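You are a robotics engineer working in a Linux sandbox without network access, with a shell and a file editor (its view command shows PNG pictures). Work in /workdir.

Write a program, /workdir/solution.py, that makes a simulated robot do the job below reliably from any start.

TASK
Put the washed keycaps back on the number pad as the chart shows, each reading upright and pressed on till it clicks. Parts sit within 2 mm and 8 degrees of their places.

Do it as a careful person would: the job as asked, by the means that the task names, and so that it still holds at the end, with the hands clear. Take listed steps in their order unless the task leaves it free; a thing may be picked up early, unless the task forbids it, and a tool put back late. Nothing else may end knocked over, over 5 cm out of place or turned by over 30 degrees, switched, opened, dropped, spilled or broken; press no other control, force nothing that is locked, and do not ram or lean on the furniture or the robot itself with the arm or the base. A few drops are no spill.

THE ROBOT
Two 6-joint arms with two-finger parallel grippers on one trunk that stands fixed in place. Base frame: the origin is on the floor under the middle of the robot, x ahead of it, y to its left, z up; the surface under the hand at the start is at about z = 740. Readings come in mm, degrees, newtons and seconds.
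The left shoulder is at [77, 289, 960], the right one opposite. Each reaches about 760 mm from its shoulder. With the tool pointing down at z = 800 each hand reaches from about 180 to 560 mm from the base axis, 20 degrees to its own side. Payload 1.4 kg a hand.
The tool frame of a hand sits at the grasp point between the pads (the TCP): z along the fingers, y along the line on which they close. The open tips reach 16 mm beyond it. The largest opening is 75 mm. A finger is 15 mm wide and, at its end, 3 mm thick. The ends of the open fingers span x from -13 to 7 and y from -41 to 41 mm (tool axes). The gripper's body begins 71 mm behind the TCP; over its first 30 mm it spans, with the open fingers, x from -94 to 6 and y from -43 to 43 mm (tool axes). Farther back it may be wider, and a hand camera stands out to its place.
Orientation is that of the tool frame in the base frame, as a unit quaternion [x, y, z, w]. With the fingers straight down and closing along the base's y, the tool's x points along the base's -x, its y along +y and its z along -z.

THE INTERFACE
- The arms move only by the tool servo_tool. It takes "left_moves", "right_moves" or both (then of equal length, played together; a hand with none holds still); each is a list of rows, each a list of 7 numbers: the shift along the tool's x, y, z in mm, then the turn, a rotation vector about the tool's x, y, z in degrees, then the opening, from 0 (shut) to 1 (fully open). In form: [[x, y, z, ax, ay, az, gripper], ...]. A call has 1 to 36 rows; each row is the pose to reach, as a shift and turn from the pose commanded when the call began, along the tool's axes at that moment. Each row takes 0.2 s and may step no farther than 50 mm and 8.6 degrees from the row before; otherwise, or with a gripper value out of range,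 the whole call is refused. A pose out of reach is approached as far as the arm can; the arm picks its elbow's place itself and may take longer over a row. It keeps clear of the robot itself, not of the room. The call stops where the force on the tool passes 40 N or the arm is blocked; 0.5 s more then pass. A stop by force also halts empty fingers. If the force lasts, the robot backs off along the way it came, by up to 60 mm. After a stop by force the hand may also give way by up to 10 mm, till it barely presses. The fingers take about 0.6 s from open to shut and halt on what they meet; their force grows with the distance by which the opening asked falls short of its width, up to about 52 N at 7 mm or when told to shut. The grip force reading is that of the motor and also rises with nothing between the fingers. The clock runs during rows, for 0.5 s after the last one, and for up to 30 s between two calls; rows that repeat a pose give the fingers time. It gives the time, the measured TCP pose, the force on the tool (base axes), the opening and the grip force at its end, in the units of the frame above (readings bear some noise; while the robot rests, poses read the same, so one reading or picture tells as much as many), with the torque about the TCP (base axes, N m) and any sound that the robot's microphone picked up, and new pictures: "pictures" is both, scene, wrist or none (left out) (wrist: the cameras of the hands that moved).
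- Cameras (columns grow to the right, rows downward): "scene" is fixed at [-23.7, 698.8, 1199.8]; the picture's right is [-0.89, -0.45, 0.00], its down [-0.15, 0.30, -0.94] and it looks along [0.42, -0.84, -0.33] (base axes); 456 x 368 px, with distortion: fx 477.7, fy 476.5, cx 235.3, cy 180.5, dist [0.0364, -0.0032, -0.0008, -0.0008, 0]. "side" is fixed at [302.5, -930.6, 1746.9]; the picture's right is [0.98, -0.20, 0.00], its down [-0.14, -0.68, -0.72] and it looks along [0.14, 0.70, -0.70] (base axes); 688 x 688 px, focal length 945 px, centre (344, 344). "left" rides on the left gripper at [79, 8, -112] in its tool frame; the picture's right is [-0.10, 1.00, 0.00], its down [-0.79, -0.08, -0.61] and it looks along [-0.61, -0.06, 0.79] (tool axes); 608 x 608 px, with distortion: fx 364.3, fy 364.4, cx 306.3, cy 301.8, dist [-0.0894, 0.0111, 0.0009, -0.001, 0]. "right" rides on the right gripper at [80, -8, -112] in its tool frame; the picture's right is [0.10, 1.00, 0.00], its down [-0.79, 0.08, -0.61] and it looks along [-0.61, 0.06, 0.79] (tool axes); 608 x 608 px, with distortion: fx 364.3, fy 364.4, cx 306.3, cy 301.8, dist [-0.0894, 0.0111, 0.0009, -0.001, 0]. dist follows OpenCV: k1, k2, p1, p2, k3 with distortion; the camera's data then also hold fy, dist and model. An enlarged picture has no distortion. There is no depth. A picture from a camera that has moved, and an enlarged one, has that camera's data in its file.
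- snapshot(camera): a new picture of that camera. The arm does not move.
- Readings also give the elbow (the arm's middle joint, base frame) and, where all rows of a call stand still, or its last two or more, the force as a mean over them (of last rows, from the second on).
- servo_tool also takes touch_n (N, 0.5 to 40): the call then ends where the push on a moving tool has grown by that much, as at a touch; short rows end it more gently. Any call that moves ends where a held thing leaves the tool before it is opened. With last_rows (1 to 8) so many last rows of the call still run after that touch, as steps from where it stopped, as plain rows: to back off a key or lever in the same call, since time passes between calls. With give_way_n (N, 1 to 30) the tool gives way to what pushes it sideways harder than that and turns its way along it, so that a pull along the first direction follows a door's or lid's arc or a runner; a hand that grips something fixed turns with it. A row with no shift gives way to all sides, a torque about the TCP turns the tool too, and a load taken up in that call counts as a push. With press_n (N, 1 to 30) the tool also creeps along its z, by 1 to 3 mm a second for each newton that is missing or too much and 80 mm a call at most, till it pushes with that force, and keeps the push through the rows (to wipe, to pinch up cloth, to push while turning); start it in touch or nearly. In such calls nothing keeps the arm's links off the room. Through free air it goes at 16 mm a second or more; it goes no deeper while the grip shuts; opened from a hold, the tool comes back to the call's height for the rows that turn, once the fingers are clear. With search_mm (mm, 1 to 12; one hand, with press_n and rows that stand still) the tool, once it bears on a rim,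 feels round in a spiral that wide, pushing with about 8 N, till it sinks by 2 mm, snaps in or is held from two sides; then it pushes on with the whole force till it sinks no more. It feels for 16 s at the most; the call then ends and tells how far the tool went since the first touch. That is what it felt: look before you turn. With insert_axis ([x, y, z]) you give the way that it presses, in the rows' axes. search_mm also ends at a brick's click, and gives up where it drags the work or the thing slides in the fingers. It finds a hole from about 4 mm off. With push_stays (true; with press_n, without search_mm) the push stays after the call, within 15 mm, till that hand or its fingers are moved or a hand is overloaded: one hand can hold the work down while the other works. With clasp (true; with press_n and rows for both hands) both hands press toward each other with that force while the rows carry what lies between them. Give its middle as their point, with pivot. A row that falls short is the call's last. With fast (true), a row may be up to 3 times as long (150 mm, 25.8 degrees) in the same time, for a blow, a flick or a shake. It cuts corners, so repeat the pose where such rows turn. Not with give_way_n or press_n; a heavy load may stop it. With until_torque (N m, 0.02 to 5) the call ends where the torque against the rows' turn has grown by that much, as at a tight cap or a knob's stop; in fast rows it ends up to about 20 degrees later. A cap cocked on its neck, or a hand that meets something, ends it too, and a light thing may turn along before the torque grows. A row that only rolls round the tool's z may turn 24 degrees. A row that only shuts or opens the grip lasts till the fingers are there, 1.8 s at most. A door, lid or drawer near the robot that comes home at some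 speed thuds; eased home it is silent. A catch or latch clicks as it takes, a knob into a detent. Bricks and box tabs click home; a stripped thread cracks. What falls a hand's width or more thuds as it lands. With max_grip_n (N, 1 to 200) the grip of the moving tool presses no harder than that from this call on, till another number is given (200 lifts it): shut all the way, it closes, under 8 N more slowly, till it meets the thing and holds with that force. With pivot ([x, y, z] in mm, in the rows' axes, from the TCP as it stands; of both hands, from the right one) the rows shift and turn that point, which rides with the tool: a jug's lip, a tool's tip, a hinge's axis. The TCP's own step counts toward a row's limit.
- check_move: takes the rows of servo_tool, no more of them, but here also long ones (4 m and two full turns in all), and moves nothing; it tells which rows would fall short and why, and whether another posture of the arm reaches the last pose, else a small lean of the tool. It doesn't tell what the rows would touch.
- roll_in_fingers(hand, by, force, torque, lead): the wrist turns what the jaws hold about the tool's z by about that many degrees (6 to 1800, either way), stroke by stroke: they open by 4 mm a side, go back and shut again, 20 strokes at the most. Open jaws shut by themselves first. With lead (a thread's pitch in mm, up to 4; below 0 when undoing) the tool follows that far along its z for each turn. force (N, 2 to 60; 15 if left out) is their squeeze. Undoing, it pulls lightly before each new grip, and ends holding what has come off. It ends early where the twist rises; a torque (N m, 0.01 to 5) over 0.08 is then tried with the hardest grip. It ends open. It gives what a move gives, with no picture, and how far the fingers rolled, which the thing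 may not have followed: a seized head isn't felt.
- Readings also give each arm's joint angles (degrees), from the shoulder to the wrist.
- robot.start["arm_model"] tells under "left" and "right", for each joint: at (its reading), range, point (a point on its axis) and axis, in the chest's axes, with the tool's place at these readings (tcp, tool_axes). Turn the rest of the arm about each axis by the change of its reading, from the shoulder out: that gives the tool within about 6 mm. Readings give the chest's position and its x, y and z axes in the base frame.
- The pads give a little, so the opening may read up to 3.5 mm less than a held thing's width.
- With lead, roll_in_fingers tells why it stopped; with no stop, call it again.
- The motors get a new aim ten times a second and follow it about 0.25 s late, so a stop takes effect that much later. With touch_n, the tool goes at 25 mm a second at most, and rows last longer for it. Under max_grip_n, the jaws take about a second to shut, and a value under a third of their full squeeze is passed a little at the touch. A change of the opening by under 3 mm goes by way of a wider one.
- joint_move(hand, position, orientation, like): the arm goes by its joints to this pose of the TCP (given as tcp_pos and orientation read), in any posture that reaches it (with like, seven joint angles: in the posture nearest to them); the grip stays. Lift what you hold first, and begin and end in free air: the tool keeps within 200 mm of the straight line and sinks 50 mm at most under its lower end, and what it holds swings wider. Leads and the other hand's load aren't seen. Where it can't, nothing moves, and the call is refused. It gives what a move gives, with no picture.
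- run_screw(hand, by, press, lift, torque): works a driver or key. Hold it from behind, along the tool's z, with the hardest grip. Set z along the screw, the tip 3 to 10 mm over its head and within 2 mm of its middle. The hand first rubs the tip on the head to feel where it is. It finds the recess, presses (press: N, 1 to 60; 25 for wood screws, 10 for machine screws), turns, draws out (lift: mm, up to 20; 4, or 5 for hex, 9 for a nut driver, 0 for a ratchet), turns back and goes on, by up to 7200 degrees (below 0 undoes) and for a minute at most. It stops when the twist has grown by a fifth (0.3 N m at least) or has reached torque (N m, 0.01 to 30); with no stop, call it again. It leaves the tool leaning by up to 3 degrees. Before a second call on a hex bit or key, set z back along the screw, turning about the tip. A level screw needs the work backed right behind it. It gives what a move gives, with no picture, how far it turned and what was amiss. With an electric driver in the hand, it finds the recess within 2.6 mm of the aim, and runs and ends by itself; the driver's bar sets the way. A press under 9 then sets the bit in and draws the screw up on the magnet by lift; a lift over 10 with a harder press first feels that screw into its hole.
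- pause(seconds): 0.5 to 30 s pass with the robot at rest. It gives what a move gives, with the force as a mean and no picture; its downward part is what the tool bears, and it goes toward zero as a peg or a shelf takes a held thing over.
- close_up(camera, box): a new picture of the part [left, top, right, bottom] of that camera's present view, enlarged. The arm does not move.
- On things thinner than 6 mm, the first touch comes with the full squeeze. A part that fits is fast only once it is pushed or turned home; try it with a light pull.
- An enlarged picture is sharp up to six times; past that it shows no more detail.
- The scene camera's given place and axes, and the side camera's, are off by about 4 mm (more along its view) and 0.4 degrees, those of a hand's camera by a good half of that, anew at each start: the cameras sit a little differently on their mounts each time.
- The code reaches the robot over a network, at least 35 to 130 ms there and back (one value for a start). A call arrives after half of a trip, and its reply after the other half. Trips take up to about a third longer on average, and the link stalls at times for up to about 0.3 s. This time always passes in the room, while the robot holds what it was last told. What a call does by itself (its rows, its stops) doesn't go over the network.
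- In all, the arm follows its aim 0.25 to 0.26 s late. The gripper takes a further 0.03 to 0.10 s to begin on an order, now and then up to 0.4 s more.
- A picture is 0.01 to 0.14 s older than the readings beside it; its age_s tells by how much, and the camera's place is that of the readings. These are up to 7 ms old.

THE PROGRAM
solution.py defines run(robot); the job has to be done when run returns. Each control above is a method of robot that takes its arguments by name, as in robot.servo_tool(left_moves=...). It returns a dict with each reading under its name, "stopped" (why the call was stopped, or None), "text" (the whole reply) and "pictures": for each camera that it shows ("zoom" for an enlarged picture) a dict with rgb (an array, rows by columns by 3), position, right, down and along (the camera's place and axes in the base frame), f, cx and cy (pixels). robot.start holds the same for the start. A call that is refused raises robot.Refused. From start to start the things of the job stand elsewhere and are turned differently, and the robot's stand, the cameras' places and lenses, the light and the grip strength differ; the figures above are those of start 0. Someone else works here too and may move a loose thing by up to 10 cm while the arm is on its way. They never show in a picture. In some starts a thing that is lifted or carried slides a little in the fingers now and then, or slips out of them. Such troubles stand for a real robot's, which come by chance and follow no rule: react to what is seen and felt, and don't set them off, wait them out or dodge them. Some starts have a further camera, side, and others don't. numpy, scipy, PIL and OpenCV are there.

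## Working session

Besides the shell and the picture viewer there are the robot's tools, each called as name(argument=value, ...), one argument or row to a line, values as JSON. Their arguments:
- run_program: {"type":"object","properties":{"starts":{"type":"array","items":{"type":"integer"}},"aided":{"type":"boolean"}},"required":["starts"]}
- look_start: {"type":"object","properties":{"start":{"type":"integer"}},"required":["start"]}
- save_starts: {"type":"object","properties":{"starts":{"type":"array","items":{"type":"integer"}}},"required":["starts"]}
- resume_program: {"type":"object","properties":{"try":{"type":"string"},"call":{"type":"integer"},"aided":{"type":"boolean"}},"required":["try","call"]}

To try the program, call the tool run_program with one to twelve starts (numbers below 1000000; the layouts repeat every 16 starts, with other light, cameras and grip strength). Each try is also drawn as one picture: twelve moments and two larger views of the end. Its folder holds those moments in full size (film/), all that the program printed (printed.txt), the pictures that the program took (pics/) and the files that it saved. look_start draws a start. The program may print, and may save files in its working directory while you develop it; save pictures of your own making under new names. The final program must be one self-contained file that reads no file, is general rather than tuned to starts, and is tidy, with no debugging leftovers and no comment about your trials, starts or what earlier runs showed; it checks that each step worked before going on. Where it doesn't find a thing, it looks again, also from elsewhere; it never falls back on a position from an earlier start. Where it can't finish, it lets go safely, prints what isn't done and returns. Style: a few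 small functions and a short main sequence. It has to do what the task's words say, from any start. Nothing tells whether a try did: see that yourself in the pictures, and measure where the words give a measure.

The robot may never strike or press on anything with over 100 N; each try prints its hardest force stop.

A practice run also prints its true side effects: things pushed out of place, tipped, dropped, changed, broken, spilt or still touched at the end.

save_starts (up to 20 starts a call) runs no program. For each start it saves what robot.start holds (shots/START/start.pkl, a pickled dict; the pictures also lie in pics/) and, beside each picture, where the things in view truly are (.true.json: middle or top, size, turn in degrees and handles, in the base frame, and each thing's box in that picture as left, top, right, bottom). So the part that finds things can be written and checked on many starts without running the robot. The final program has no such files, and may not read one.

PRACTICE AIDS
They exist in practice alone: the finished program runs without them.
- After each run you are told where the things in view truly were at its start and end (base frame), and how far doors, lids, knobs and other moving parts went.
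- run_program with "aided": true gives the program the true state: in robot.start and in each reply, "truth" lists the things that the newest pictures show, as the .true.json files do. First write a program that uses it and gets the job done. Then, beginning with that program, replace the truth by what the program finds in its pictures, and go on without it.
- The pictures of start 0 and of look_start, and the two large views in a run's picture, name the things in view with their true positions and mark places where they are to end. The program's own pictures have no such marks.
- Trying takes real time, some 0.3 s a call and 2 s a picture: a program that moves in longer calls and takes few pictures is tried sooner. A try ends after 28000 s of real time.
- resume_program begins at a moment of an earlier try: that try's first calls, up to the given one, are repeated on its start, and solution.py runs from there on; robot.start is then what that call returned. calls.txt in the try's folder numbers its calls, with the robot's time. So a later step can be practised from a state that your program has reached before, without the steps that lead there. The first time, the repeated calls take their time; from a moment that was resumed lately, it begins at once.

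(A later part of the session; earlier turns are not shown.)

run_program(
  starts=[160,161,162,163,164,165,166,167,168,169,170,171],
)

```text
start 160: the program ran to its end; ended at 835 s after 611 calls; force stops 0; side effects: none; picture: runs/018_start160/film.png
truly, at the start (base frame, mm): seven keycap middle [423.0, -130.0, 753.0], turned -178.0 degrees; eight keycap middle [611.0, -96.0, 753.0], turned -146.0 degrees; nine keycap middle [490.0, -222.0, 753.0], turned 11.0 degrees; minus keycap middle [334.0, 68.0, 753.0], turned 66.0 degrees; four keycap middle [450.0, -225.0, 753.0], turned 21.0 degrees; five keycap middle [352.0, -165.0, 753.0], turned -78.0 degrees; six keycap middle [517.0, 69.0, 753.0], turned -180.0 degrees; plus keycap middle [508.0, 176.0, 753.0], turned 57.0 degrees; one keycap middle [319.0, -50.0, 753.0], turned 150.0 degrees; two keycap middle [287.0, 18.0, 753.0], turned 65.0 degrees; three keycap middle [648.0, 19.0, 745.0], turned 88.0 degrees; enter keycap middle [440.0, -76.0, 753.0], turned -71.0 degrees; zero keycap middle [387.0, -212.0, 753.0], turned 79.0 degrees; percent keycap middle [305.0, -128.0, 753.0], turned -164.0 degrees; point keycap middle [390.0, 20.0, 753.0], turned -59.0 degrees; green work board middle [454.0, 0.0, 746.0], turned -90.0 degrees
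truly, at the end (base frame, mm): seven keycap middle [504.0, 28.0, 772.0], turned -93.0 degrees; eight keycap middle [504.0, 9.0, 772.0], turned -90.0 degrees; nine keycap middle [504.0, -10.0, 772.0], turned -90.0 degrees; minus keycap middle [504.0, -29.0, 772.0], turned -88.0 degrees; four keycap middle [485.0, 28.0, 772.0], turned -90.0 degrees; five keycap middle [485.0, 9.0, 772.0], turned -91.0 degrees; six keycap middle [485.0, -10.0, 772.0], turned -87.0 degrees; plus keycap middle [485.0, -29.0, 772.0], turned -90.0 degrees; one keycap middle [466.0, 28.0, 772.0], turned -90.0 degrees; two keycap middle [466.0, 9.0, 772.0], turned -90.0 degrees; three keycap middle [466.0, -10.0, 772.0], turned -89.0 degrees; enter keycap middle [457.0, -29.0, 772.0], turned -89.0 degrees; zero keycap middle [447.0, 28.0, 772.0], turned -90.0 degrees; percent keycap middle [447.0, 9.0, 772.0], turned -90.0 degrees; point keycap middle [447.0, -10.0, 772.0], turned -91.0 degrees
All keycaps are pressed on.

start 161: the program ran to its end; ended at 921 s after 639 calls; force stops 0; side effects: none; picture: runs/018_start161/film.png
truly, at the start (base frame, mm): seven keycap middle [334.0, 149.0, 753.0], turned -90.0 degrees; eight keycap middle [316.0, 274.0, 753.0], turned 159.0 degrees; nine keycap middle [499.0, 293.0, 753.0], turned 52.0 degrees; minus keycap middle [480.0, 329.0, 753.0], turned 2.0 degrees; four keycap middle [577.0, 54.0, 753.0], turned 86.0 degrees; five keycap middle [335.0, -106.0, 753.0], turned 122.0 degrees; six keycap middle [574.0, -151.0, 753.0], turned 55.0 degrees; plus keycap middle [510.0, 217.0, 753.0], turned -103.0 degrees; one keycap middle [585.0, 153.0, 753.0], turned 164.0 degrees; two keycap middle [611.0, 89.0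, 753.0], turned 30.0 degrees; three keycap middle [415.0, -88.0, 753.0], turned 7.0 degrees; enter keycap middle [327.0, 106.0, 753.0], turned -101.0 degrees; zero keycap middle [529.0, -124.0, 753.0], turned -10.0 degrees; percent keycap middle [395.0, 32.0, 753.0], turned -29.0 degrees; point keycap middle [324.0, 45.0, 753.0], turned -65.0 degrees; green work board middle [454.0, 100.0, 746.0], turned -90.0 degrees
truly, at the end (base frame, mm): seven keycap middle [504.0, 129.0, 772.0], turned -90.0 degrees; eight keycap middle [504.0, 110.0, 772.0], turned -90.0 degrees; nine keycap middle [504.0, 91.0, 772.0], turned -90.0 degrees; minus keycap middle [504.0, 71.0, 772.0], turned -92.0 degrees; four keycap middle [485.0, 129.0, 772.0], turned -91.0 degrees; five keycap middle [485.0, 110.0, 772.0], turned -89.0 degrees; six keycap middle [485.0, 91.0, 772.0], turned -89.0 degrees; plus keycap middle [484.0, 72.0, 772.0], turned -89.0 degrees; one keycap middle [466.0, 129.0, 772.0], turned -90.0 degrees; two keycap middle [466.0, 110.0, 772.0], turned -90.0 degrees; three keycap middle [466.0, 91.0, 772.0], turned -88.0 degrees; enter keycap middle [456.0, 72.0, 772.0], turned -90.0 degrees; zero keycap middle [447.0, 129.0, 772.0], turned -91.0 degrees; percent keycap middle [447.0, 110.0, 772.0], turned -90.0 degrees; point keycap middle [447.0, 91.0, 772.0], turned -91.0 degrees; green work board middle [454.0, 100.0, 746.0], turned -90.0 degrees
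All keycaps are pressed on.

start 162: the program ran to its end; ended at 801 s after 575 calls; force stops 0; side effects: none; picture: runs/018_start162/film.png
truly, at the start (base frame, mm): seven keycap middle [307.0, -134.0, 753.0], turned 145.0 degrees; eight keycap middle [264.0, -58.0, 753.0], turned -155.0 degrees; nine keycap middle [394.0, -79.0, 753.0], turned -168.0 degrees; minus keycap middle [258.0, 38.0, 753.0], turned 99.0 degrees; four keycap middle [461.0, 141.0, 753.0], turned -105.0 degrees; five keycap middle [296.0, 133.0, 753.0], turned 161.0 degrees; six keycap middle [547.0, 147.0, 753.0], turned 42.0 degrees; plus keycap middle [236.0, 86.0, 753.0], turned 151.0 degrees; one keycap middle [551.0, 92.0, 753.0], turned -132.0 degrees; two keycap middle [458.0, 306.0, 753.0], turned 96.0 degrees; three keycap middle [340.0, 27.0, 753.0], turned -113.0 degrees; enter keycap middle [308.0, -47.0, 753.0], turned -159.0 degrees; zero keycap middle [356.0, 255.0, 753.0], turned 147.0 degrees; percent keycap middle [569.0, -16.0, 753.0], turned 140.0 degrees; point keycap middle [499.0, 141.0, 753.0], turned 35.0 degrees; green work board middle [404.0, 50.0, 746.0], turned -90.0 degrees
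truly, at the end (base frame, mm): seven keycap middle [454.0, 79.0, 772.0], turned -90.0 degrees; eight keycap middle [454.0, 60.0, 772.0], turned -90.0 degrees; nine keycap middle [454.0, 41.0, 772.0], turned -90.0 degrees; minus keycap middle [454.0, 22.0, 772.0], turned -89.0 degrees; four keycap middle [435.0, 79.0, 772.0], turned -90.0 degrees; five keycap middle [435.0, 60.0, 772.0], turned -90.0 degrees; six keycap middle [435.0, 41.0, 772.0], turned -89.0 degrees; plus keycap middle [435.0, 22.0, 772.0], turned -87.0 degrees; one keycap middle [416.0, 79.0, 772.0], turned -90.0 degrees; two keycap middle [416.0, 60.0, 772.0], turned -89.0 degrees; three keycap middle [416.0, 41.0, 772.0], turned -91.0 degrees; enter keycap middle [406.0, 22.0, 772.0], turned -88.0 degrees; zero keycap middle [397.0, 79.0, 772.0], turned -90.0 degrees; percent keycap middle [397.0, 60.0, 772.0], turned -89.0 degrees; point keycap middle [397.0, 41.0, 772.0], turned -88.0 degrees; green work board middle [404.0, 50.0, 746.0], turned -90.0 degrees
All keycaps are pressed on.

start 163: the program ran to its end; ended at 780 s after 577 calls; force stops 0; side effects: none; picture: runs/018_start163/film.png
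truly, at the start (base frame, mm): seven keycap middle [343.0, -215.0, 753.0], turned -166.0 degrees; eight keycap middle [251.0, 76.0, 753.0], turned -30.0 degrees; nine keycap middle [292.0, 136.0, 753.0], turned -70.0 degrees; minus keycap middle [609.0, 66.0, 745.0], turned 179.0 degrees; four keycap middle [511.0, -73.0, 753.0], turned 168.0 degrees; five keycap middle [299.0, 172.0, 753.0], turned -17.0 degrees; six keycap middle [260.0, -43.0, 753.0], turned 33.0 degrees; plus keycap middle [345.0, -26.0, 753.0], turned -172.0 degrees; one keycap middle [273.0, -180.0, 753.0], turned 58.0 degrees; two keycap middle [442.0, 70.0, 753.0], turned -3.0 degrees; three keycap middle [549.0, -120.0, 753.0], turned -47.0 degrees; enter keycap middle [346.0, 162.0, 753.0], turned -65.0 degrees; zero keycap middle [412.0, -198.0, 753.0], turned 0.0 degrees; percent keycap middle [426.0, -156.0, 753.0], turned -85.0 degrees; point keycap middle [601.0, -82.0, 745.0], turned -57.0 degrees; green work board middle [404.0, 0.0, 746.0], turned -90.0 degrees
truly, at the end (base frame, mm): seven keycap middle [454.0, 29.0, 772.0], turned -90.0 degrees; eight keycap middle [454.0, 10.0, 772.0], turned -88.0 degrees; nine keycap middle [454.0, -9.0, 772.0], turned -90.0 degrees; minus keycap middle [454.0, -28.0, 772.0], turned -90.0 degrees; four keycap middle [435.0, 29.0, 772.0], turned -91.0 degrees; five keycap middle [435.0, 10.0, 772.0], turned -89.0 degrees; six keycap middle [435.0, -9.0, 772.0], turned -90.0 degrees; plus keycap middle [435.0, -28.0, 772.0], turned -89.0 degrees; one keycap middle [416.0, 29.0, 772.0], turned -91.0 degrees; two keycap middle [416.0, 10.0, 772.0], turned -88.0 degrees; three keycap middle [416.0, -9.0, 772.0], turned -88.0 degrees;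 enter keycap middle [406.0, -28.0, 772.0], turned -89.0 degrees; zero keycap middle [397.0, 29.0, 772.0], turned -90.0 degrees; percent keycap middle [397.0, 10.0, 772.0], turned -90.0 degrees; point keycap middle [397.0, -9.0, 772.0], turned -90.0 degrees
All keycaps are pressed on.

start 164: the program ran to its end; ended at 936 s after 652 calls; force stops 0; side effects: none; picture: runs/018_start164/film.png
truly, at the start (base frame, mm): seven keycap middle [594.0, -10.0, 753.0], turned 121.0 degrees; eight keycap middle [526.0, 208.0, 753.0], turned -25.0 degrees; nine keycap middle [340.0, -64.0, 753.0], turned -170.0 degrees; minus keycap middle [580.0, 152.0, 753.0], turned -153.0 degrees; four keycap middle [337.0, -237.0, 753.0], turned -43.0 degrees; five keycap middle [475.0, -272.0, 753.0], turned 127.0 degrees; six keycap middle [482.0, 112.0, 753.0], turned 1.0 degrees; plus keycap middle [385.0, -128.0, 753.0], turned 82.0 degrees; one keycap middle [389.0, -252.0, 753.0], turned 6.0 degrees; two keycap middle [337.0, 142.0, 753.0], turned 131.0 degrees; three keycap middle [430.0, -153.0, 753.0], turned -35.0 degrees; enter keycap middle [659.0, 65.0, 745.0], turned -180.0 degrees; zero keycap middle [390.0, 55.0, 753.0], turned 134.0 degrees; percent keycap middle [531.0, 146.0, 753.0], turned 5.0 degrees; point keycap middle [612.0, -265.0, 753.0], turned -70.0 degrees; green work board middle [454.0, -50.0, 746.0], turned -90.0 degrees
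truly, at the end (base frame, mm): seven keycap middle [504.0, -21.0, 772.0], turned -91.0 degrees; eight keycap middle [503.0, -40.0, 772.0], turned -91.0 degrees; nine keycap middle [503.0, -59.0, 772.0], turned -90.0 degrees; minus keycap middle [503.0, -78.0, 772.0], turned -89.0 degrees; four keycap middle [485.0, -21.0, 772.0], turned -90.0 degrees; five keycap middle [484.0, -40.0, 772.0], turned -89.0 degrees; six keycap middle [484.0, -59.0, 772.0], turned -91.0 degrees; plus keycap middle [484.0, -78.0, 772.0], turned -93.0 degrees; one keycap middle [465.0, -21.0, 772.0], turned -90.0 degrees; two keycap middle [465.0, -40.0, 772.0], turned -91.0 degrees; three keycap middle [465.0, -59.0, 772.0], turned -89.0 degrees; enter keycap middle [456.0, -78.0, 772.0], turned -91.0 degrees; zero keycap middle [446.0, -21.0, 772.0], turned -90.0 degrees; percent keycap middle [446.0, -40.0, 772.0], turned -89.0 degrees; point keycap middle [446.0, -59.0, 772.0], turned -90.0 degrees
All keycaps are pressed on.

start 165: the program ran to its end; ended at 865 s after 629 calls; force stops 0; side effects: none; picture: runs/018_start165/film.png
truly, at the start (base frame, mm): seven keycap middle [525.0, 223.0, 753.0], turned -178.0 degrees; eight keycap middle [232.0, 119.0, 753.0], turned 18.0 degrees; nine keycap middle [505.0, 32.0, 753.0], turned 174.0 degrees; minus keycap middle [311.0, 207.0, 753.0], turned 93.0 degrees; four keycap middle [539.0, -92.0, 750.0], turned 99.0 degrees; five keycap middle [180.0, 114.0, 753.0], turned -61.0 degrees; six keycap middle [244.0, -226.0, 753.0], turned -118.0 degrees; plus keycap middle [392.0, -97.0, 753.0], turned 89.0 degrees; one keycap middle [252.0, -89.0, 753.0], turned 33.0 degrees; two keycap middle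 [498.0, 161.0, 753.0], turned 145.0 degrees; three keycap middle [555.0, -173.0, 745.0], turned 93.0 degrees; enter keycap middle [250.0, -28.0, 753.0], turned -95.0 degrees; zero keycap middle [469.0, 25.0, 753.0], turned -161.0 degrees; percent keycap middle [501.0, -219.0, 753.0], turned 19.0 degrees; point keycap middle [491.0, -121.0, 753.0], turned 108.0 degrees; number pad middle [379.0, 0.0, 759.0], turned -90.0 degrees
truly, at the end (base frame, mm): seven keycap middle [403.0, 29.0, 772.0], turned -90.0 degrees; eight keycap middle [403.0, 10.0, 772.0], turned -90.0 degrees; nine keycap middle [403.0, -9.0, 772.0], turned -90.0 degrees; minus keycap middle [403.0, -28.0, 772.0], turned -89.0 degrees; four keycap middle [384.0, 29.0, 772.0], turned -90.0 degrees; five keycap middle [384.0, 10.0, 772.0], turned -89.0 degrees; six keycap middle [384.0, -9.0, 772.0], turned -90.0 degrees; plus keycap middle [384.0, -28.0, 772.0], turned -88.0 degrees; one keycap middle [365.0, 29.0, 772.0], turned -90.0 degrees; two keycap middle [365.0, 10.0, 772.0], turned -88.0 degrees; three keycap middle [365.0, -9.0, 772.0], turned -91.0 degrees; enter keycap middle [356.0, -28.0, 772.0], turned -90.0 degrees; zero keycap middle [346.0, 29.0, 772.0], turned -90.0 degrees; percent keycap middle [346.0, 10.0, 772.0], turned -89.0 degrees; point keycap middle [346.0, -9.0, 772.0], turned -91.0 degrees
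All keycaps are pressed on.

start 166: the program ran to its end; ended at 869 s after 605 calls; force stops 0; side effects: none; picture: runs/018_start166/film.png
truly, at the start (base frame, mm): seven keycap middle [311.0, 134.0, 753.0], turned -79.0 degrees; eight keycap middle [298.0, -43.0, 753.0], turned 118.0 degrees; nine keycap middle [454.0, 14.0, 753.0], turned 130.0 degrees; minus keycap middle [529.0, -162.0, 753.0], turned -108.0 degrees; four keycap middle [344.0, -223.0, 753.0], turned 152.0 degrees; five keycap middle [207.0, 35.0, 753.0], turned 147.0 degrees; six keycap middle [376.0, -103.0, 753.0], turned -107.0 degrees; plus keycap middle [292.0, 205.0, 753.0], turned 178.0 degrees; one keycap middle [458.0, -191.0, 753.0], turned -61.0 degrees; two keycap middle [517.0, -110.0, 753.0], turned 31.0 degrees; three keycap middle [558.0, 176.0, 745.0], turned -46.0 degrees; enter keycap middle [255.0, 45.0, 753.0], turned -179.0 degrees; zero keycap middle [493.0, 98.0, 753.0], turned -113.0 degrees; percent keycap middle [501.0, -216.0, 753.0], turned -171.0 degrees; point keycap middle [356.0, 206.0, 753.0], turned -5.0 degrees; number pad middle [379.0, 0.0, 759.0], turned -90.0 degrees
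truly, at the end (base frame, mm): seven keycap middle [403.0, 28.0, 772.0], turned -90.0 degrees; eight keycap middle [403.0, 9.0, 772.0], turned -91.0 degrees; nine keycap middle [403.0, -10.0, 772.0], turned -88.0 degrees; minus keycap middle [403.0, -29.0, 772.0], turned -90.0 degrees; four keycap middle [384.0, 29.0, 772.0], turned -91.0 degrees; five keycap middle [384.0, 9.0, 772.0], turned -89.0 degrees; six keycap middle [384.0, -10.0, 772.0], turned -90.0 degrees; plus keycap middle [384.0, -29.0, 772.0], turned -88.0 degrees; one keycap middle [365.0, 29.0, 772.0], turned -91.0 degrees; two keycap middle [365.0, 10.0, 772.0], turned -90.0 degrees; three keycap middle [365.0, -9.0, 772.0], turned -91.0 degrees; enter keycap middle [356.0, -28.0, 772.0], turned -90.0 degrees; zero keycap middle [346.0, 29.0, 772.0], turned -93.0 degrees; percent keycap middle [346.0, 10.0, 772.0], turned -89.0 degrees; point keycap middle [346.0, -9.0, 772.0], turned -88.0 degrees
All keycaps are pressed on.

start 167: the program ran to its end; ended at 994 s after 719 calls; force stops 0; side effects: none; picture: runs/018_start167/film.png
truly, at the start (base frame, mm): seven keycap middle [473.0, -177.0, 753.0], turned 121.0 degrees; eight keycap middle [389.0, -35.0, 753.0], turned 10.0 degrees; nine keycap middle [559.0, -39.0, 753.0], turned -21.0 degrees; minus keycap middle [513.0, 80.0, 753.0], turned -58.0 degrees; four keycap middle [292.0, -306.0, 753.0], turned 20.0 degrees; five keycap middle [528.0, -252.0, 753.0], turned -11.0 degrees; six keycap middle [519.0, -326.0, 753.0], turned 177.0 degrees; plus keycap middle [660.0, -195.0, 745.0], turned -174.0 degrees; one keycap middle [333.0, -187.0, 753.0], turned 179.0 degrees; two keycap middle [556.0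, -151.0, 753.0], turned -146.0 degrees; three keycap middle [423.0, -179.0, 753.0], turned 170.0 degrees; enter keycap middle [323.0, -58.0, 753.0], turned 109.0 degrees; zero keycap middle [640.0, -146.0, 750.0], turned -105.0 degrees; percent keycap middle [445.0, 134.0, 753.0], turned 163.0 degrees; point keycap middle [359.0, -106.0, 753.0], turned 32.0 degrees; green work board middle [454.0, -100.0, 746.0], turned -90.0 degrees
truly, at the end (base frame, mm): seven keycap middle [504.0, -71.0, 772.0], turned -90.0 degrees; eight keycap middle [504.0, -90.0, 772.0], turned -92.0 degrees; nine keycap middle [504.0, -109.0, 772.0], turned -90.0 degrees; minus keycap middle [504.0, -128.0, 772.0], turned -90.0 degrees; four keycap middle [485.0, -71.0, 772.0], turned -93.0 degrees; five keycap middle [485.0, -90.0, 772.0], turned -89.0 degrees; six keycap middle [485.0, -109.0, 772.0], turned -92.0 degrees; plus keycap middle [485.0, -128.0, 772.0], turned -92.0 degrees; one keycap middle [466.0, -71.0, 772.0], turned -90.0 degrees; two keycap middle [466.0, -90.0, 772.0], turned -90.0 degrees; three keycap middle [466.0, -109.0, 772.0], turned -92.0 degrees; enter keycap middle [456.0, -128.0, 772.0], turned -89.0 degrees; zero keycap middle [447.0, -71.0, 772.0], turned -90.0 degrees; percent keycap middle [447.0, -90.0, 772.0], turned -88.0 degrees; point keycap middle [447.0, -109.0, 772.0], turned -90.0 degrees; green work board middle [454.0, -100.0, 746.0], turned -90.0 degrees
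All keycaps are pressed on.

start 168: the program ran to its end; ended at 1124 s after 791 calls; force stops 0; side effects: none; picture: runs/018_start168/film.png
truly, at the start (base frame, mm): seven keycap middle [596.0, 129.0, 753.0], turned 135.0 degrees; eight keycap middle [571.0, 208.0, 753.0], turned 117.0 degrees; nine keycap middle [354.0, 40.0, 753.0], turned -92.0 degrees; minus keycap middle [550.0, 52.0, 753.0], turned 168.0 degrees; four keycap middle [262.0, -68.0, 753.0], turned -104.0 degrees; five keycap middle [523.0, 131.0, 753.0], turned 124.0 degrees; six keycap middle [447.0, 192.0, 753.0], turned 48.0 degrees; plus keycap middle [427.0, 123.0, 753.0], turned 79.0 degrees; one keycap middle [390.0, 12.0, 753.0], turned 56.0 degrees; two keycap middle [604.0, -160.0, 750.0], turned -114.0 degrees; three keycap middle [383.0, 69.0, 753.0], turned 27.0 degrees; enter keycap middle [490.0, 169.0, 753.0], turned -133.0 degrees; zero keycap middle [414.0, -50.0, 753.0], turned 65.0 degrees; percent keycap middle [498.0, -174.0, 753.0], turned 153.0 degrees; point keycap middle [510.0, -248.0, 752.0], turned -179.0 degrees; number pad middle [515.0, -21.0, 759.0], turned -135.0 degrees
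truly, at the end (base frame, mm): seven keycap middle [554.0, -17.0, 772.0], turned -135.0 degrees; eight keycap middle [540.0, -31.0, 772.0], turned -135.0 degrees; nine keycap middle [527.0, -44.0, 772.0], turned -135.0 degrees; minus keycap middle [513.0, -58.0, 772.0], turned -133.0 degrees; four keycap middle [540.0, -4.0, 772.0], turned -135.0 degrees; five keycap middle [527.0, -17.0, 772.0], turned -137.0 degrees; six keycap middle [513.0, -31.0, 772.0], turned -135.0 degrees; plus keycap middle [500.0, -44.0, 772.0], turned -136.0 degrees; one keycap middle [527.0, 9.0, 772.0], turned -134.0 degrees; two keycap middle [513.0, -4.0, 772.0], turned -136.0 degrees; three keycap middle [500.0, -17.0, 772.0], turned -134.0 degrees; enter keycap middle [479.0, -24.0, 772.0], turned -134.0 degrees; zero keycap middle [513.0, 23.0, 772.0], turned -136.0 degrees; percent keycap middle [500.0, 9.0, 772.0], turned -137.0 degrees; point keycap middle [486.0, -4.0, 772.0], turned -135.0 degrees
All keycaps are pressed on.

start 169: the program ran to its end; ended at 808 s after 600 calls; force stops 0; side effects: none; picture: runs/018_start169/film.png
truly, at the start (base frame, mm): seven keycap middle [287.0, -167.0, 753.0], turned -104.0 degrees; eight keycap middle [447.0, 191.0, 753.0], turned -41.0 degrees; nine keycap middle [340.0, -257.0, 753.0], turned 136.0 degrees; minus keycap middle [605.0, 163.0, 753.0], turned -140.0 degrees; four keycap middle [596.0, -112.0, 753.0], turned 86.0 degrees; five keycap middle [578.0, -306.0, 753.0], turned 100.0 degrees; six keycap middle [378.0, 81.0, 753.0], turned -62.0 degrees; plus keycap middle [611.0, -233.0, 753.0], turned 135.0 degrees; one keycap middle [325.0, -41.0, 753.0], turned -124.0 degrees; two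 keycap middle [454.0, -194.0, 753.0], turned 22.0 degrees; three keycap middle [392.0, -105.0, 753.0], turned -76.0 degrees; enter keycap middle [617.0, 91.0, 753.0], turned 89.0 degrees; zero keycap middle [406.0, -149.0, 753.0], turned -105.0 degrees; percent keycap middle [283.0, -207.0, 753.0], turned -25.0 degrees; point keycap middle [484.0, 161.0, 753.0], turned 75.0 degrees; green work board middle [454.0, -50.0, 746.0], turned -90.0 degrees
truly, at the end (base frame, mm): seven keycap middle [504.0, -21.0, 772.0], turned -90.0 degrees; eight keycap middle [504.0, -40.0, 772.0], turned -87.0 degrees; nine keycap middle [504.0, -59.0, 772.0], turned -90.0 degrees; minus keycap middle [504.0, -78.0, 772.0], turned -90.0 degrees; four keycap middle [485.0, -21.0, 772.0], turned -90.0 degrees; five keycap middle [485.0, -40.0, 772.0], turned -88.0 degrees; six keycap middle [485.0, -59.0, 772.0], turned -89.0 degrees; plus keycap middle [485.0, -78.0, 772.0], turned -89.0 degrees; one keycap middle [466.0, -21.0, 772.0], turned -91.0 degrees; two keycap middle [466.0, -40.0, 772.0], turned -89.0 degrees; three keycap middle [466.0, -59.0, 772.0], turned -90.0 degrees; enter keycap middle [456.0, -78.0, 772.0], turned -90.0 degrees; zero keycap middle [447.0, -21.0, 772.0], turned -90.0 degrees; percent keycap middle [447.0, -40.0, 772.0], turned -88.0 degrees; point keycap middle [447.0, -59.0, 772.0], turned -90.0 degrees
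All keycaps are pressed on.

start 170: the program ran to its end; ended at 748 s after 564 calls; force stops 0; side effects: none; picture: runs/018_start170/film.png
truly, at the start (base frame, mm): seven keycap middle [304.0, 113.0, 753.0], turned -155.0 degrees; eight keycap middle [393.0, -133.0, 753.0], turned -174.0 degrees; nine keycap middle [510.0, 25.0, 753.0], turned -55.0 degrees; minus keycap middle [493.0, 223.0, 753.0], turned 8.0 degrees; four keycap middle [246.0, -196.0, 753.0], turned 10.0 degrees; five keycap middle [257.0, 28.0, 753.0], turned 173.0 degrees; six keycap middle [499.0, 79.0, 753.0], turned -112.0 degrees; plus keycap middle [234.0, -14.0, 753.0], turned 35.0 degrees; one keycap middle [331.0, 151.0, 753.0], turned -45.0 degrees; two keycap middle [205.0, 117.0, 753.0], turned -92.0 degrees; three keycap middle [522.0, -35.0, 753.0], turned -121.0 degrees; enter keycap middle [227.0, 239.0, 753.0], turned -43.0 degrees; zero keycap middle [314.0, 271.0, 753.0], turned -27.0 degrees; percent keycap middle [297.0, -165.0, 753.0], turned -180.0 degrees; point keycap middle [367.0, 275.0, 753.0], turned -94.0 degrees; number pad middle [379.0, 50.0, 759.0], turned -90.0 degrees
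truly, at the end (base frame, mm): seven keycap middle [403.0, 79.0, 772.0], turned -91.0 degrees; eight keycap middle [403.0, 60.0, 772.0], turned -91.0 degrees; nine keycap middle [403.0, 41.0, 772.0], turned -90.0 degrees; minus keycap middle [404.0, 22.0, 772.0], turned -88.0 degrees; four keycap middle [384.0, 79.0, 772.0], turned -90.0 degrees; five keycap middle [384.0, 60.0, 772.0], turned -91.0 degrees; six keycap middle [384.0, 41.0, 772.0], turned -88.0 degrees; plus keycap middle [384.0, 22.0, 772.0], turned -90.0 degrees; one keycap middle [365.0, 79.0, 772.0], turned -90.0 degrees; two keycap middle [365.0, 60.0, 772.0], turned -93.0 degrees; three keycap middle [365.0, 41.0, 772.0], turned -89.0 degrees; enter keycap middle [356.0, 22.0, 772.0], turned -91.0 degrees; zero keycap middle [346.0, 79.0, 772.0], turned -89.0 degrees; percent keycap middle [346.0, 60.0, 772.0], turned -92.0 degrees; point keycap middle [346.0, 40.0, 772.0], turned -87.0 degrees; number pad middle [379.0, 50.0, 759.0], turned -90.0 degrees
All keycaps are pressed on.

start 171: the program ran to its end; ended at 795 s after 553 calls; force stops 0; side effects: none; picture: runs/018_start171/film.png
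truly, at the start (base frame, mm): seven keycap middle [545.0, -131.0, 745.0], turned 12.0 degrees; eight keycap middle [239.0, -1.0, 753.0], turned -156.0 degrees; nine keycap middle [282.0, 142.0, 753.0], turned 175.0 degrees; minus keycap middle [455.0, -216.0, 753.0], turned -69.0 degrees; four keycap middle [415.0, -346.0, 753.0], turned 74.0 degrees; five keycap middle [333.0, -360.0, 753.0], turned -19.0 degrees; six keycap middle [361.0, -176.0, 753.0], turned -151.0 degrees; plus keycap middle [397.0, 3.0, 753.0], turned -20.0 degrees; one keycap middle [298.0, -97.0, 753.0], turned 11.0 degrees; two keycap middle [431.0, 129.0, 753.0], turned -28.0 degrees; three keycap middle [458.0, -133.0, 753.0], turned 132.0 degrees; enter keycap middle [242.0, -148.0, 753.0], turned 12.0 degrees; zero keycap middle [262.0, -75.0, 753.0], turned -22.0 degrees; percent keycap middle [306.0, -62.0, 753.0], turned 100.0 degrees; point keycap middle [537.0, 69.0, 751.0], turned -33.0 degrees; number pad middle [379.0, -100.0, 759.0], turned -90.0 degrees
truly, at the end (base frame, mm): seven keycap middle [404.0, -71.0, 772.0], turned -90.0 degrees; eight keycap middle [404.0, -90.0, 772.0], turned -88.0 degrees; nine keycap middle [404.0, -109.0, 772.0], turned -91.0 degrees; minus keycap middle [404.0, -128.0, 772.0], turned -91.0 degrees; four keycap middle [385.0, -71.0, 772.0], turned -90.0 degrees; five keycap middle [385.0, -90.0, 772.0], turned -89.0 degrees; six keycap middle [385.0, -109.0, 772.0], turned -92.0 degrees; plus keycap middle [385.0, -128.0, 772.0], turned -90.0 degrees; one keycap middle [366.0, -71.0, 772.0], turned -90.0 degrees; two keycap middle [366.0, -90.0, 772.0], turned -88.0 degrees; three keycap middle [366.0, -109.0, 772.0], turned -89.0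 degrees; enter keycap middle [356.0, -128.0, 772.0], turned -88.0 degrees; zero keycap middle [347.0, -71.0, 772.0], turned -90.0 degrees; percent keycap middle [347.0, -90.0, 772.0], turned -89.0 degrees; point keycap middle [347.0, -109.0, 772.0], turned -91.0 degrees; green work board middle [354.0, -100.0, 746.0], turned -90.0 degrees
All keycaps are pressed on.
```

```bash
cd /workdir && ls runs/018_start168 && ls runs/018_start168/film | head -20 && head -c 1500 runs/018_start168/calls.txt && echo && cat runs/018_start168/printed.txt | head -20; for d in runs/018_*; do echo $d $(grep -c -i "left the tool" $d/calls.txt) $(grep -o -i "pop" $d/calls.txt | wc -l) $(grep -o -i snap $d/calls.txt | wc -l) $(grep -c -i thud $d/calls.txt); done
```

```text
calls.txt
film
film.png
pics
printed.txt
solution.py
00_0s.png
01_38s.png
02_77s.png
03_124s.png
04_187s.png
05_265s.png
06_365s.png
07_513s.png
08_713s.png
09_840s.png
10_993s.png
11_1124s.png
1 3.4 s servo_tool
2 6.1 s servo_tool
3 6.2 s close_up
4 9.1 s servo_tool
5 9.2 s close_up
6 10.6 s servo_tool
7 10.7 s close_up
8 12.2 s servo_tool
9 12.2 s close_up
10 15.3 s servo_tool
11 15.4 s close_up
12 18.5 s servo_tool
13 18.6 s close_up
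14 21.8 s servo_tool
15 21.8 s close_up
16 25.0 s servo_tool
17 25.1 s close_up
18 27.4 s servo_tool
19 27.4 s close_up
20 32.6 s servo_tool
21 36.6 s servo_tool
22 36.7 s close_up
23 38.2 s servo_tool
24 38.2 s close_up
25 39.9 s servo_tool
26 40.1 s close_up
27 43.0 s servo_tool
28 43.0 s close_up
29 46.2 s servo_tool
30 46.2 s close_up
31 49.4 s servo_tool
32 49.5 s close_up
33 52.6 s servo_tool
34 52.7 s close_up
35 55.0 s servo_tool
36 55.1 s close_up
37 57.2 s servo_tool
38 58.8 s servo_tool
39 58.9 s close_up
40 59.0 s close_up
41 60.8 s close_up
42 61.9 s close_up
43 65.2 s close_up
44 66.2 s close_up
45 67.2 s close_up
46 68.2 s close_up
47 71.6 s servo_tool
48 71.7 s close_up
49 75.0 s servo_tool
50 75.1 s close_up
51 76.2 s close_up
52 77.3 s close_up
53 78.5 s close_up
54 81.3 s servo_tool
55 81.4 s close_up
56 84.3 s servo_tool
57 84.4 s close_up
58 84.5 s close_up
59 85.6 s close_up
60 90.5 s servo_tool
61 94.5 s servo_tool
62 94.6 s close_up
63 94.7 s close_up
64 99.8 s servo_tool
65 103.4 s servo_tool
66 103.5 s close_up
67 103.6 s close_up
68 109.9 s servo_tool
69 110.0 s close_up
70 112.0 s servo_tool
71 112.1 s close_up
72 113.7 s servo_tool
73 113.8 s close_up
74 115.0 s servo_tool
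75 115.2 s close_up
76 116.4 s s
All keycaps are pressed on.
runs/018_start160 0 0 0 0
runs/018_start161 0 0 0 0
runs/018_start162 0 0 0 0
runs/018_start163 0 0 0 0
runs/018_start164 0 0 0 0
runs/018_start165 0 0 0 0
runs/018_start166 0 0 0 0
runs/018_start167 0 0 0 0
runs/018_start168 0 0 0 0
runs/018_start169 0 0 0 0
runs/018_start170 0 0 0 0
runs/018_start171 0 0 0 0
```

View /workdir/runs/018_start168/film.png

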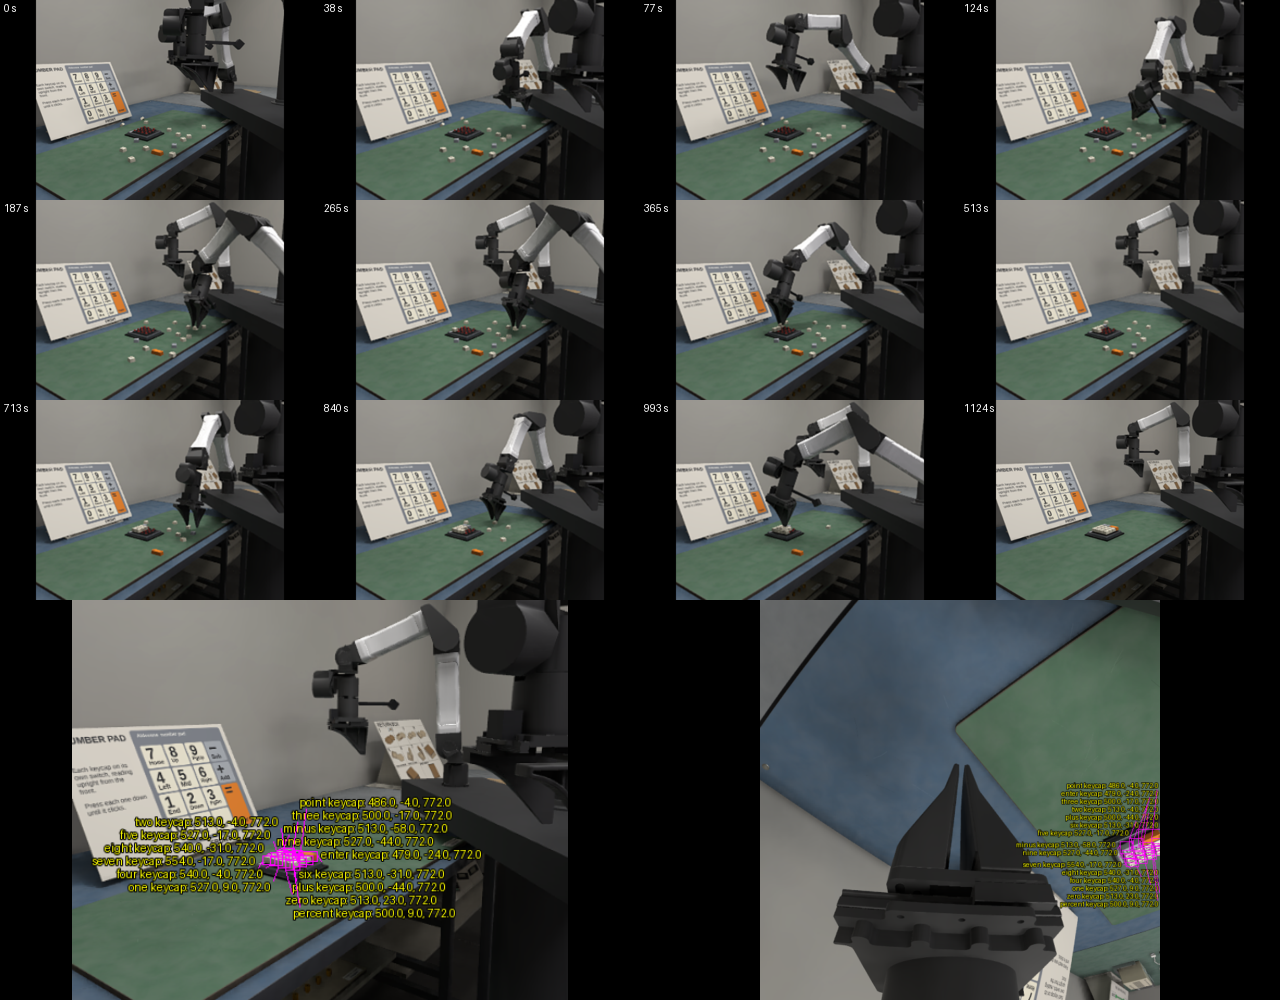

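```bash
cd /workdir && for d in runs/018_*; do echo $d $(ls $d/pics | wc -l); awk 'NF>4' $d/calls.txt | head; done; ls runs/018_start168/pics | head -8; ls runs/018_start168/pics | tail -4; cat runs/018_start168/pics/$(ls runs/018_start168/pics | grep json | tail -1); awk 'NF>4' runs/017_*/calls.txt | head; cat dev/sum.py
```

```text
runs/018_start160 500
runs/018_start161 518
runs/018_start162 470
runs/018_start163 470
runs/018_start164 524
runs/018_start165 564
runs/018_start166 482
runs/018_start167 588
runs/018_start168 642
runs/018_start169 488
runs/018_start170 464
runs/018_start171 448
000_left.json
000_left.png
000_right.json
000_right.png
000_scene.json
000_scene.png
000_side.json
000_side.png
838_zoom.json
838_zoom.png
842_zoom.json
842_zoom.png
{"position": [399.6, 60.1, 916.0], "right": [0.7061, 0.7074, 0.0335], "down": [0.4346, -0.4702, 0.7682], "along": [0.5591, -0.5279, -0.6393], "f": 1096.6, "cx": 320.0, "cy": 561.6, "age_s": 0.048}import sys,glob,re
from collections import Counter
def episodes(path):
    eps=[]
    for l in open(path):
        if 'HANDLE' in l: eps.append([l])
        elif eps: eps[-1].append(l)
    return eps
def outcome(e):
    t=''.join(e); o=[]
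    for k in ('STRESS DROP','PICK: cap changed','PICK: blocked','TRAVEL FAILED','NO PAD','SLID','BLOCKED','NOT SEATED','UNSEATED','pop','thud','left the tool','SET DOWN','force'):
        if k in t: o.append(k)
    if re.search(r'\] SEATED',t): o.append('SEATED')
    m=re.search(r'width (\S+)',t)
    if m and float(m.group(1))<6: o.append('EMPTY')
    return o
if __name__=='__main__':
    for run in sorted(glob.glob(f'/workdir/runs/{sys.argv[1]}*')):
        print('==',run); eps=episodes(run+'/log.txt'); n=0
        for e in eps[:int(sys.argv[2]) if len(sys.argv)>2 else 999]:
            o=outcome(e)
            if o!=['SEATED']: print(e[0].split(', array([')[0].strip()[:90], (re.findall(r'array\((\[.*?\])',e[0]) or [''])[0], o, len(e))
            else: n+=1
        print('  plain',n,'last',eps[-1][-1].strip()[:60] if eps else '')
```

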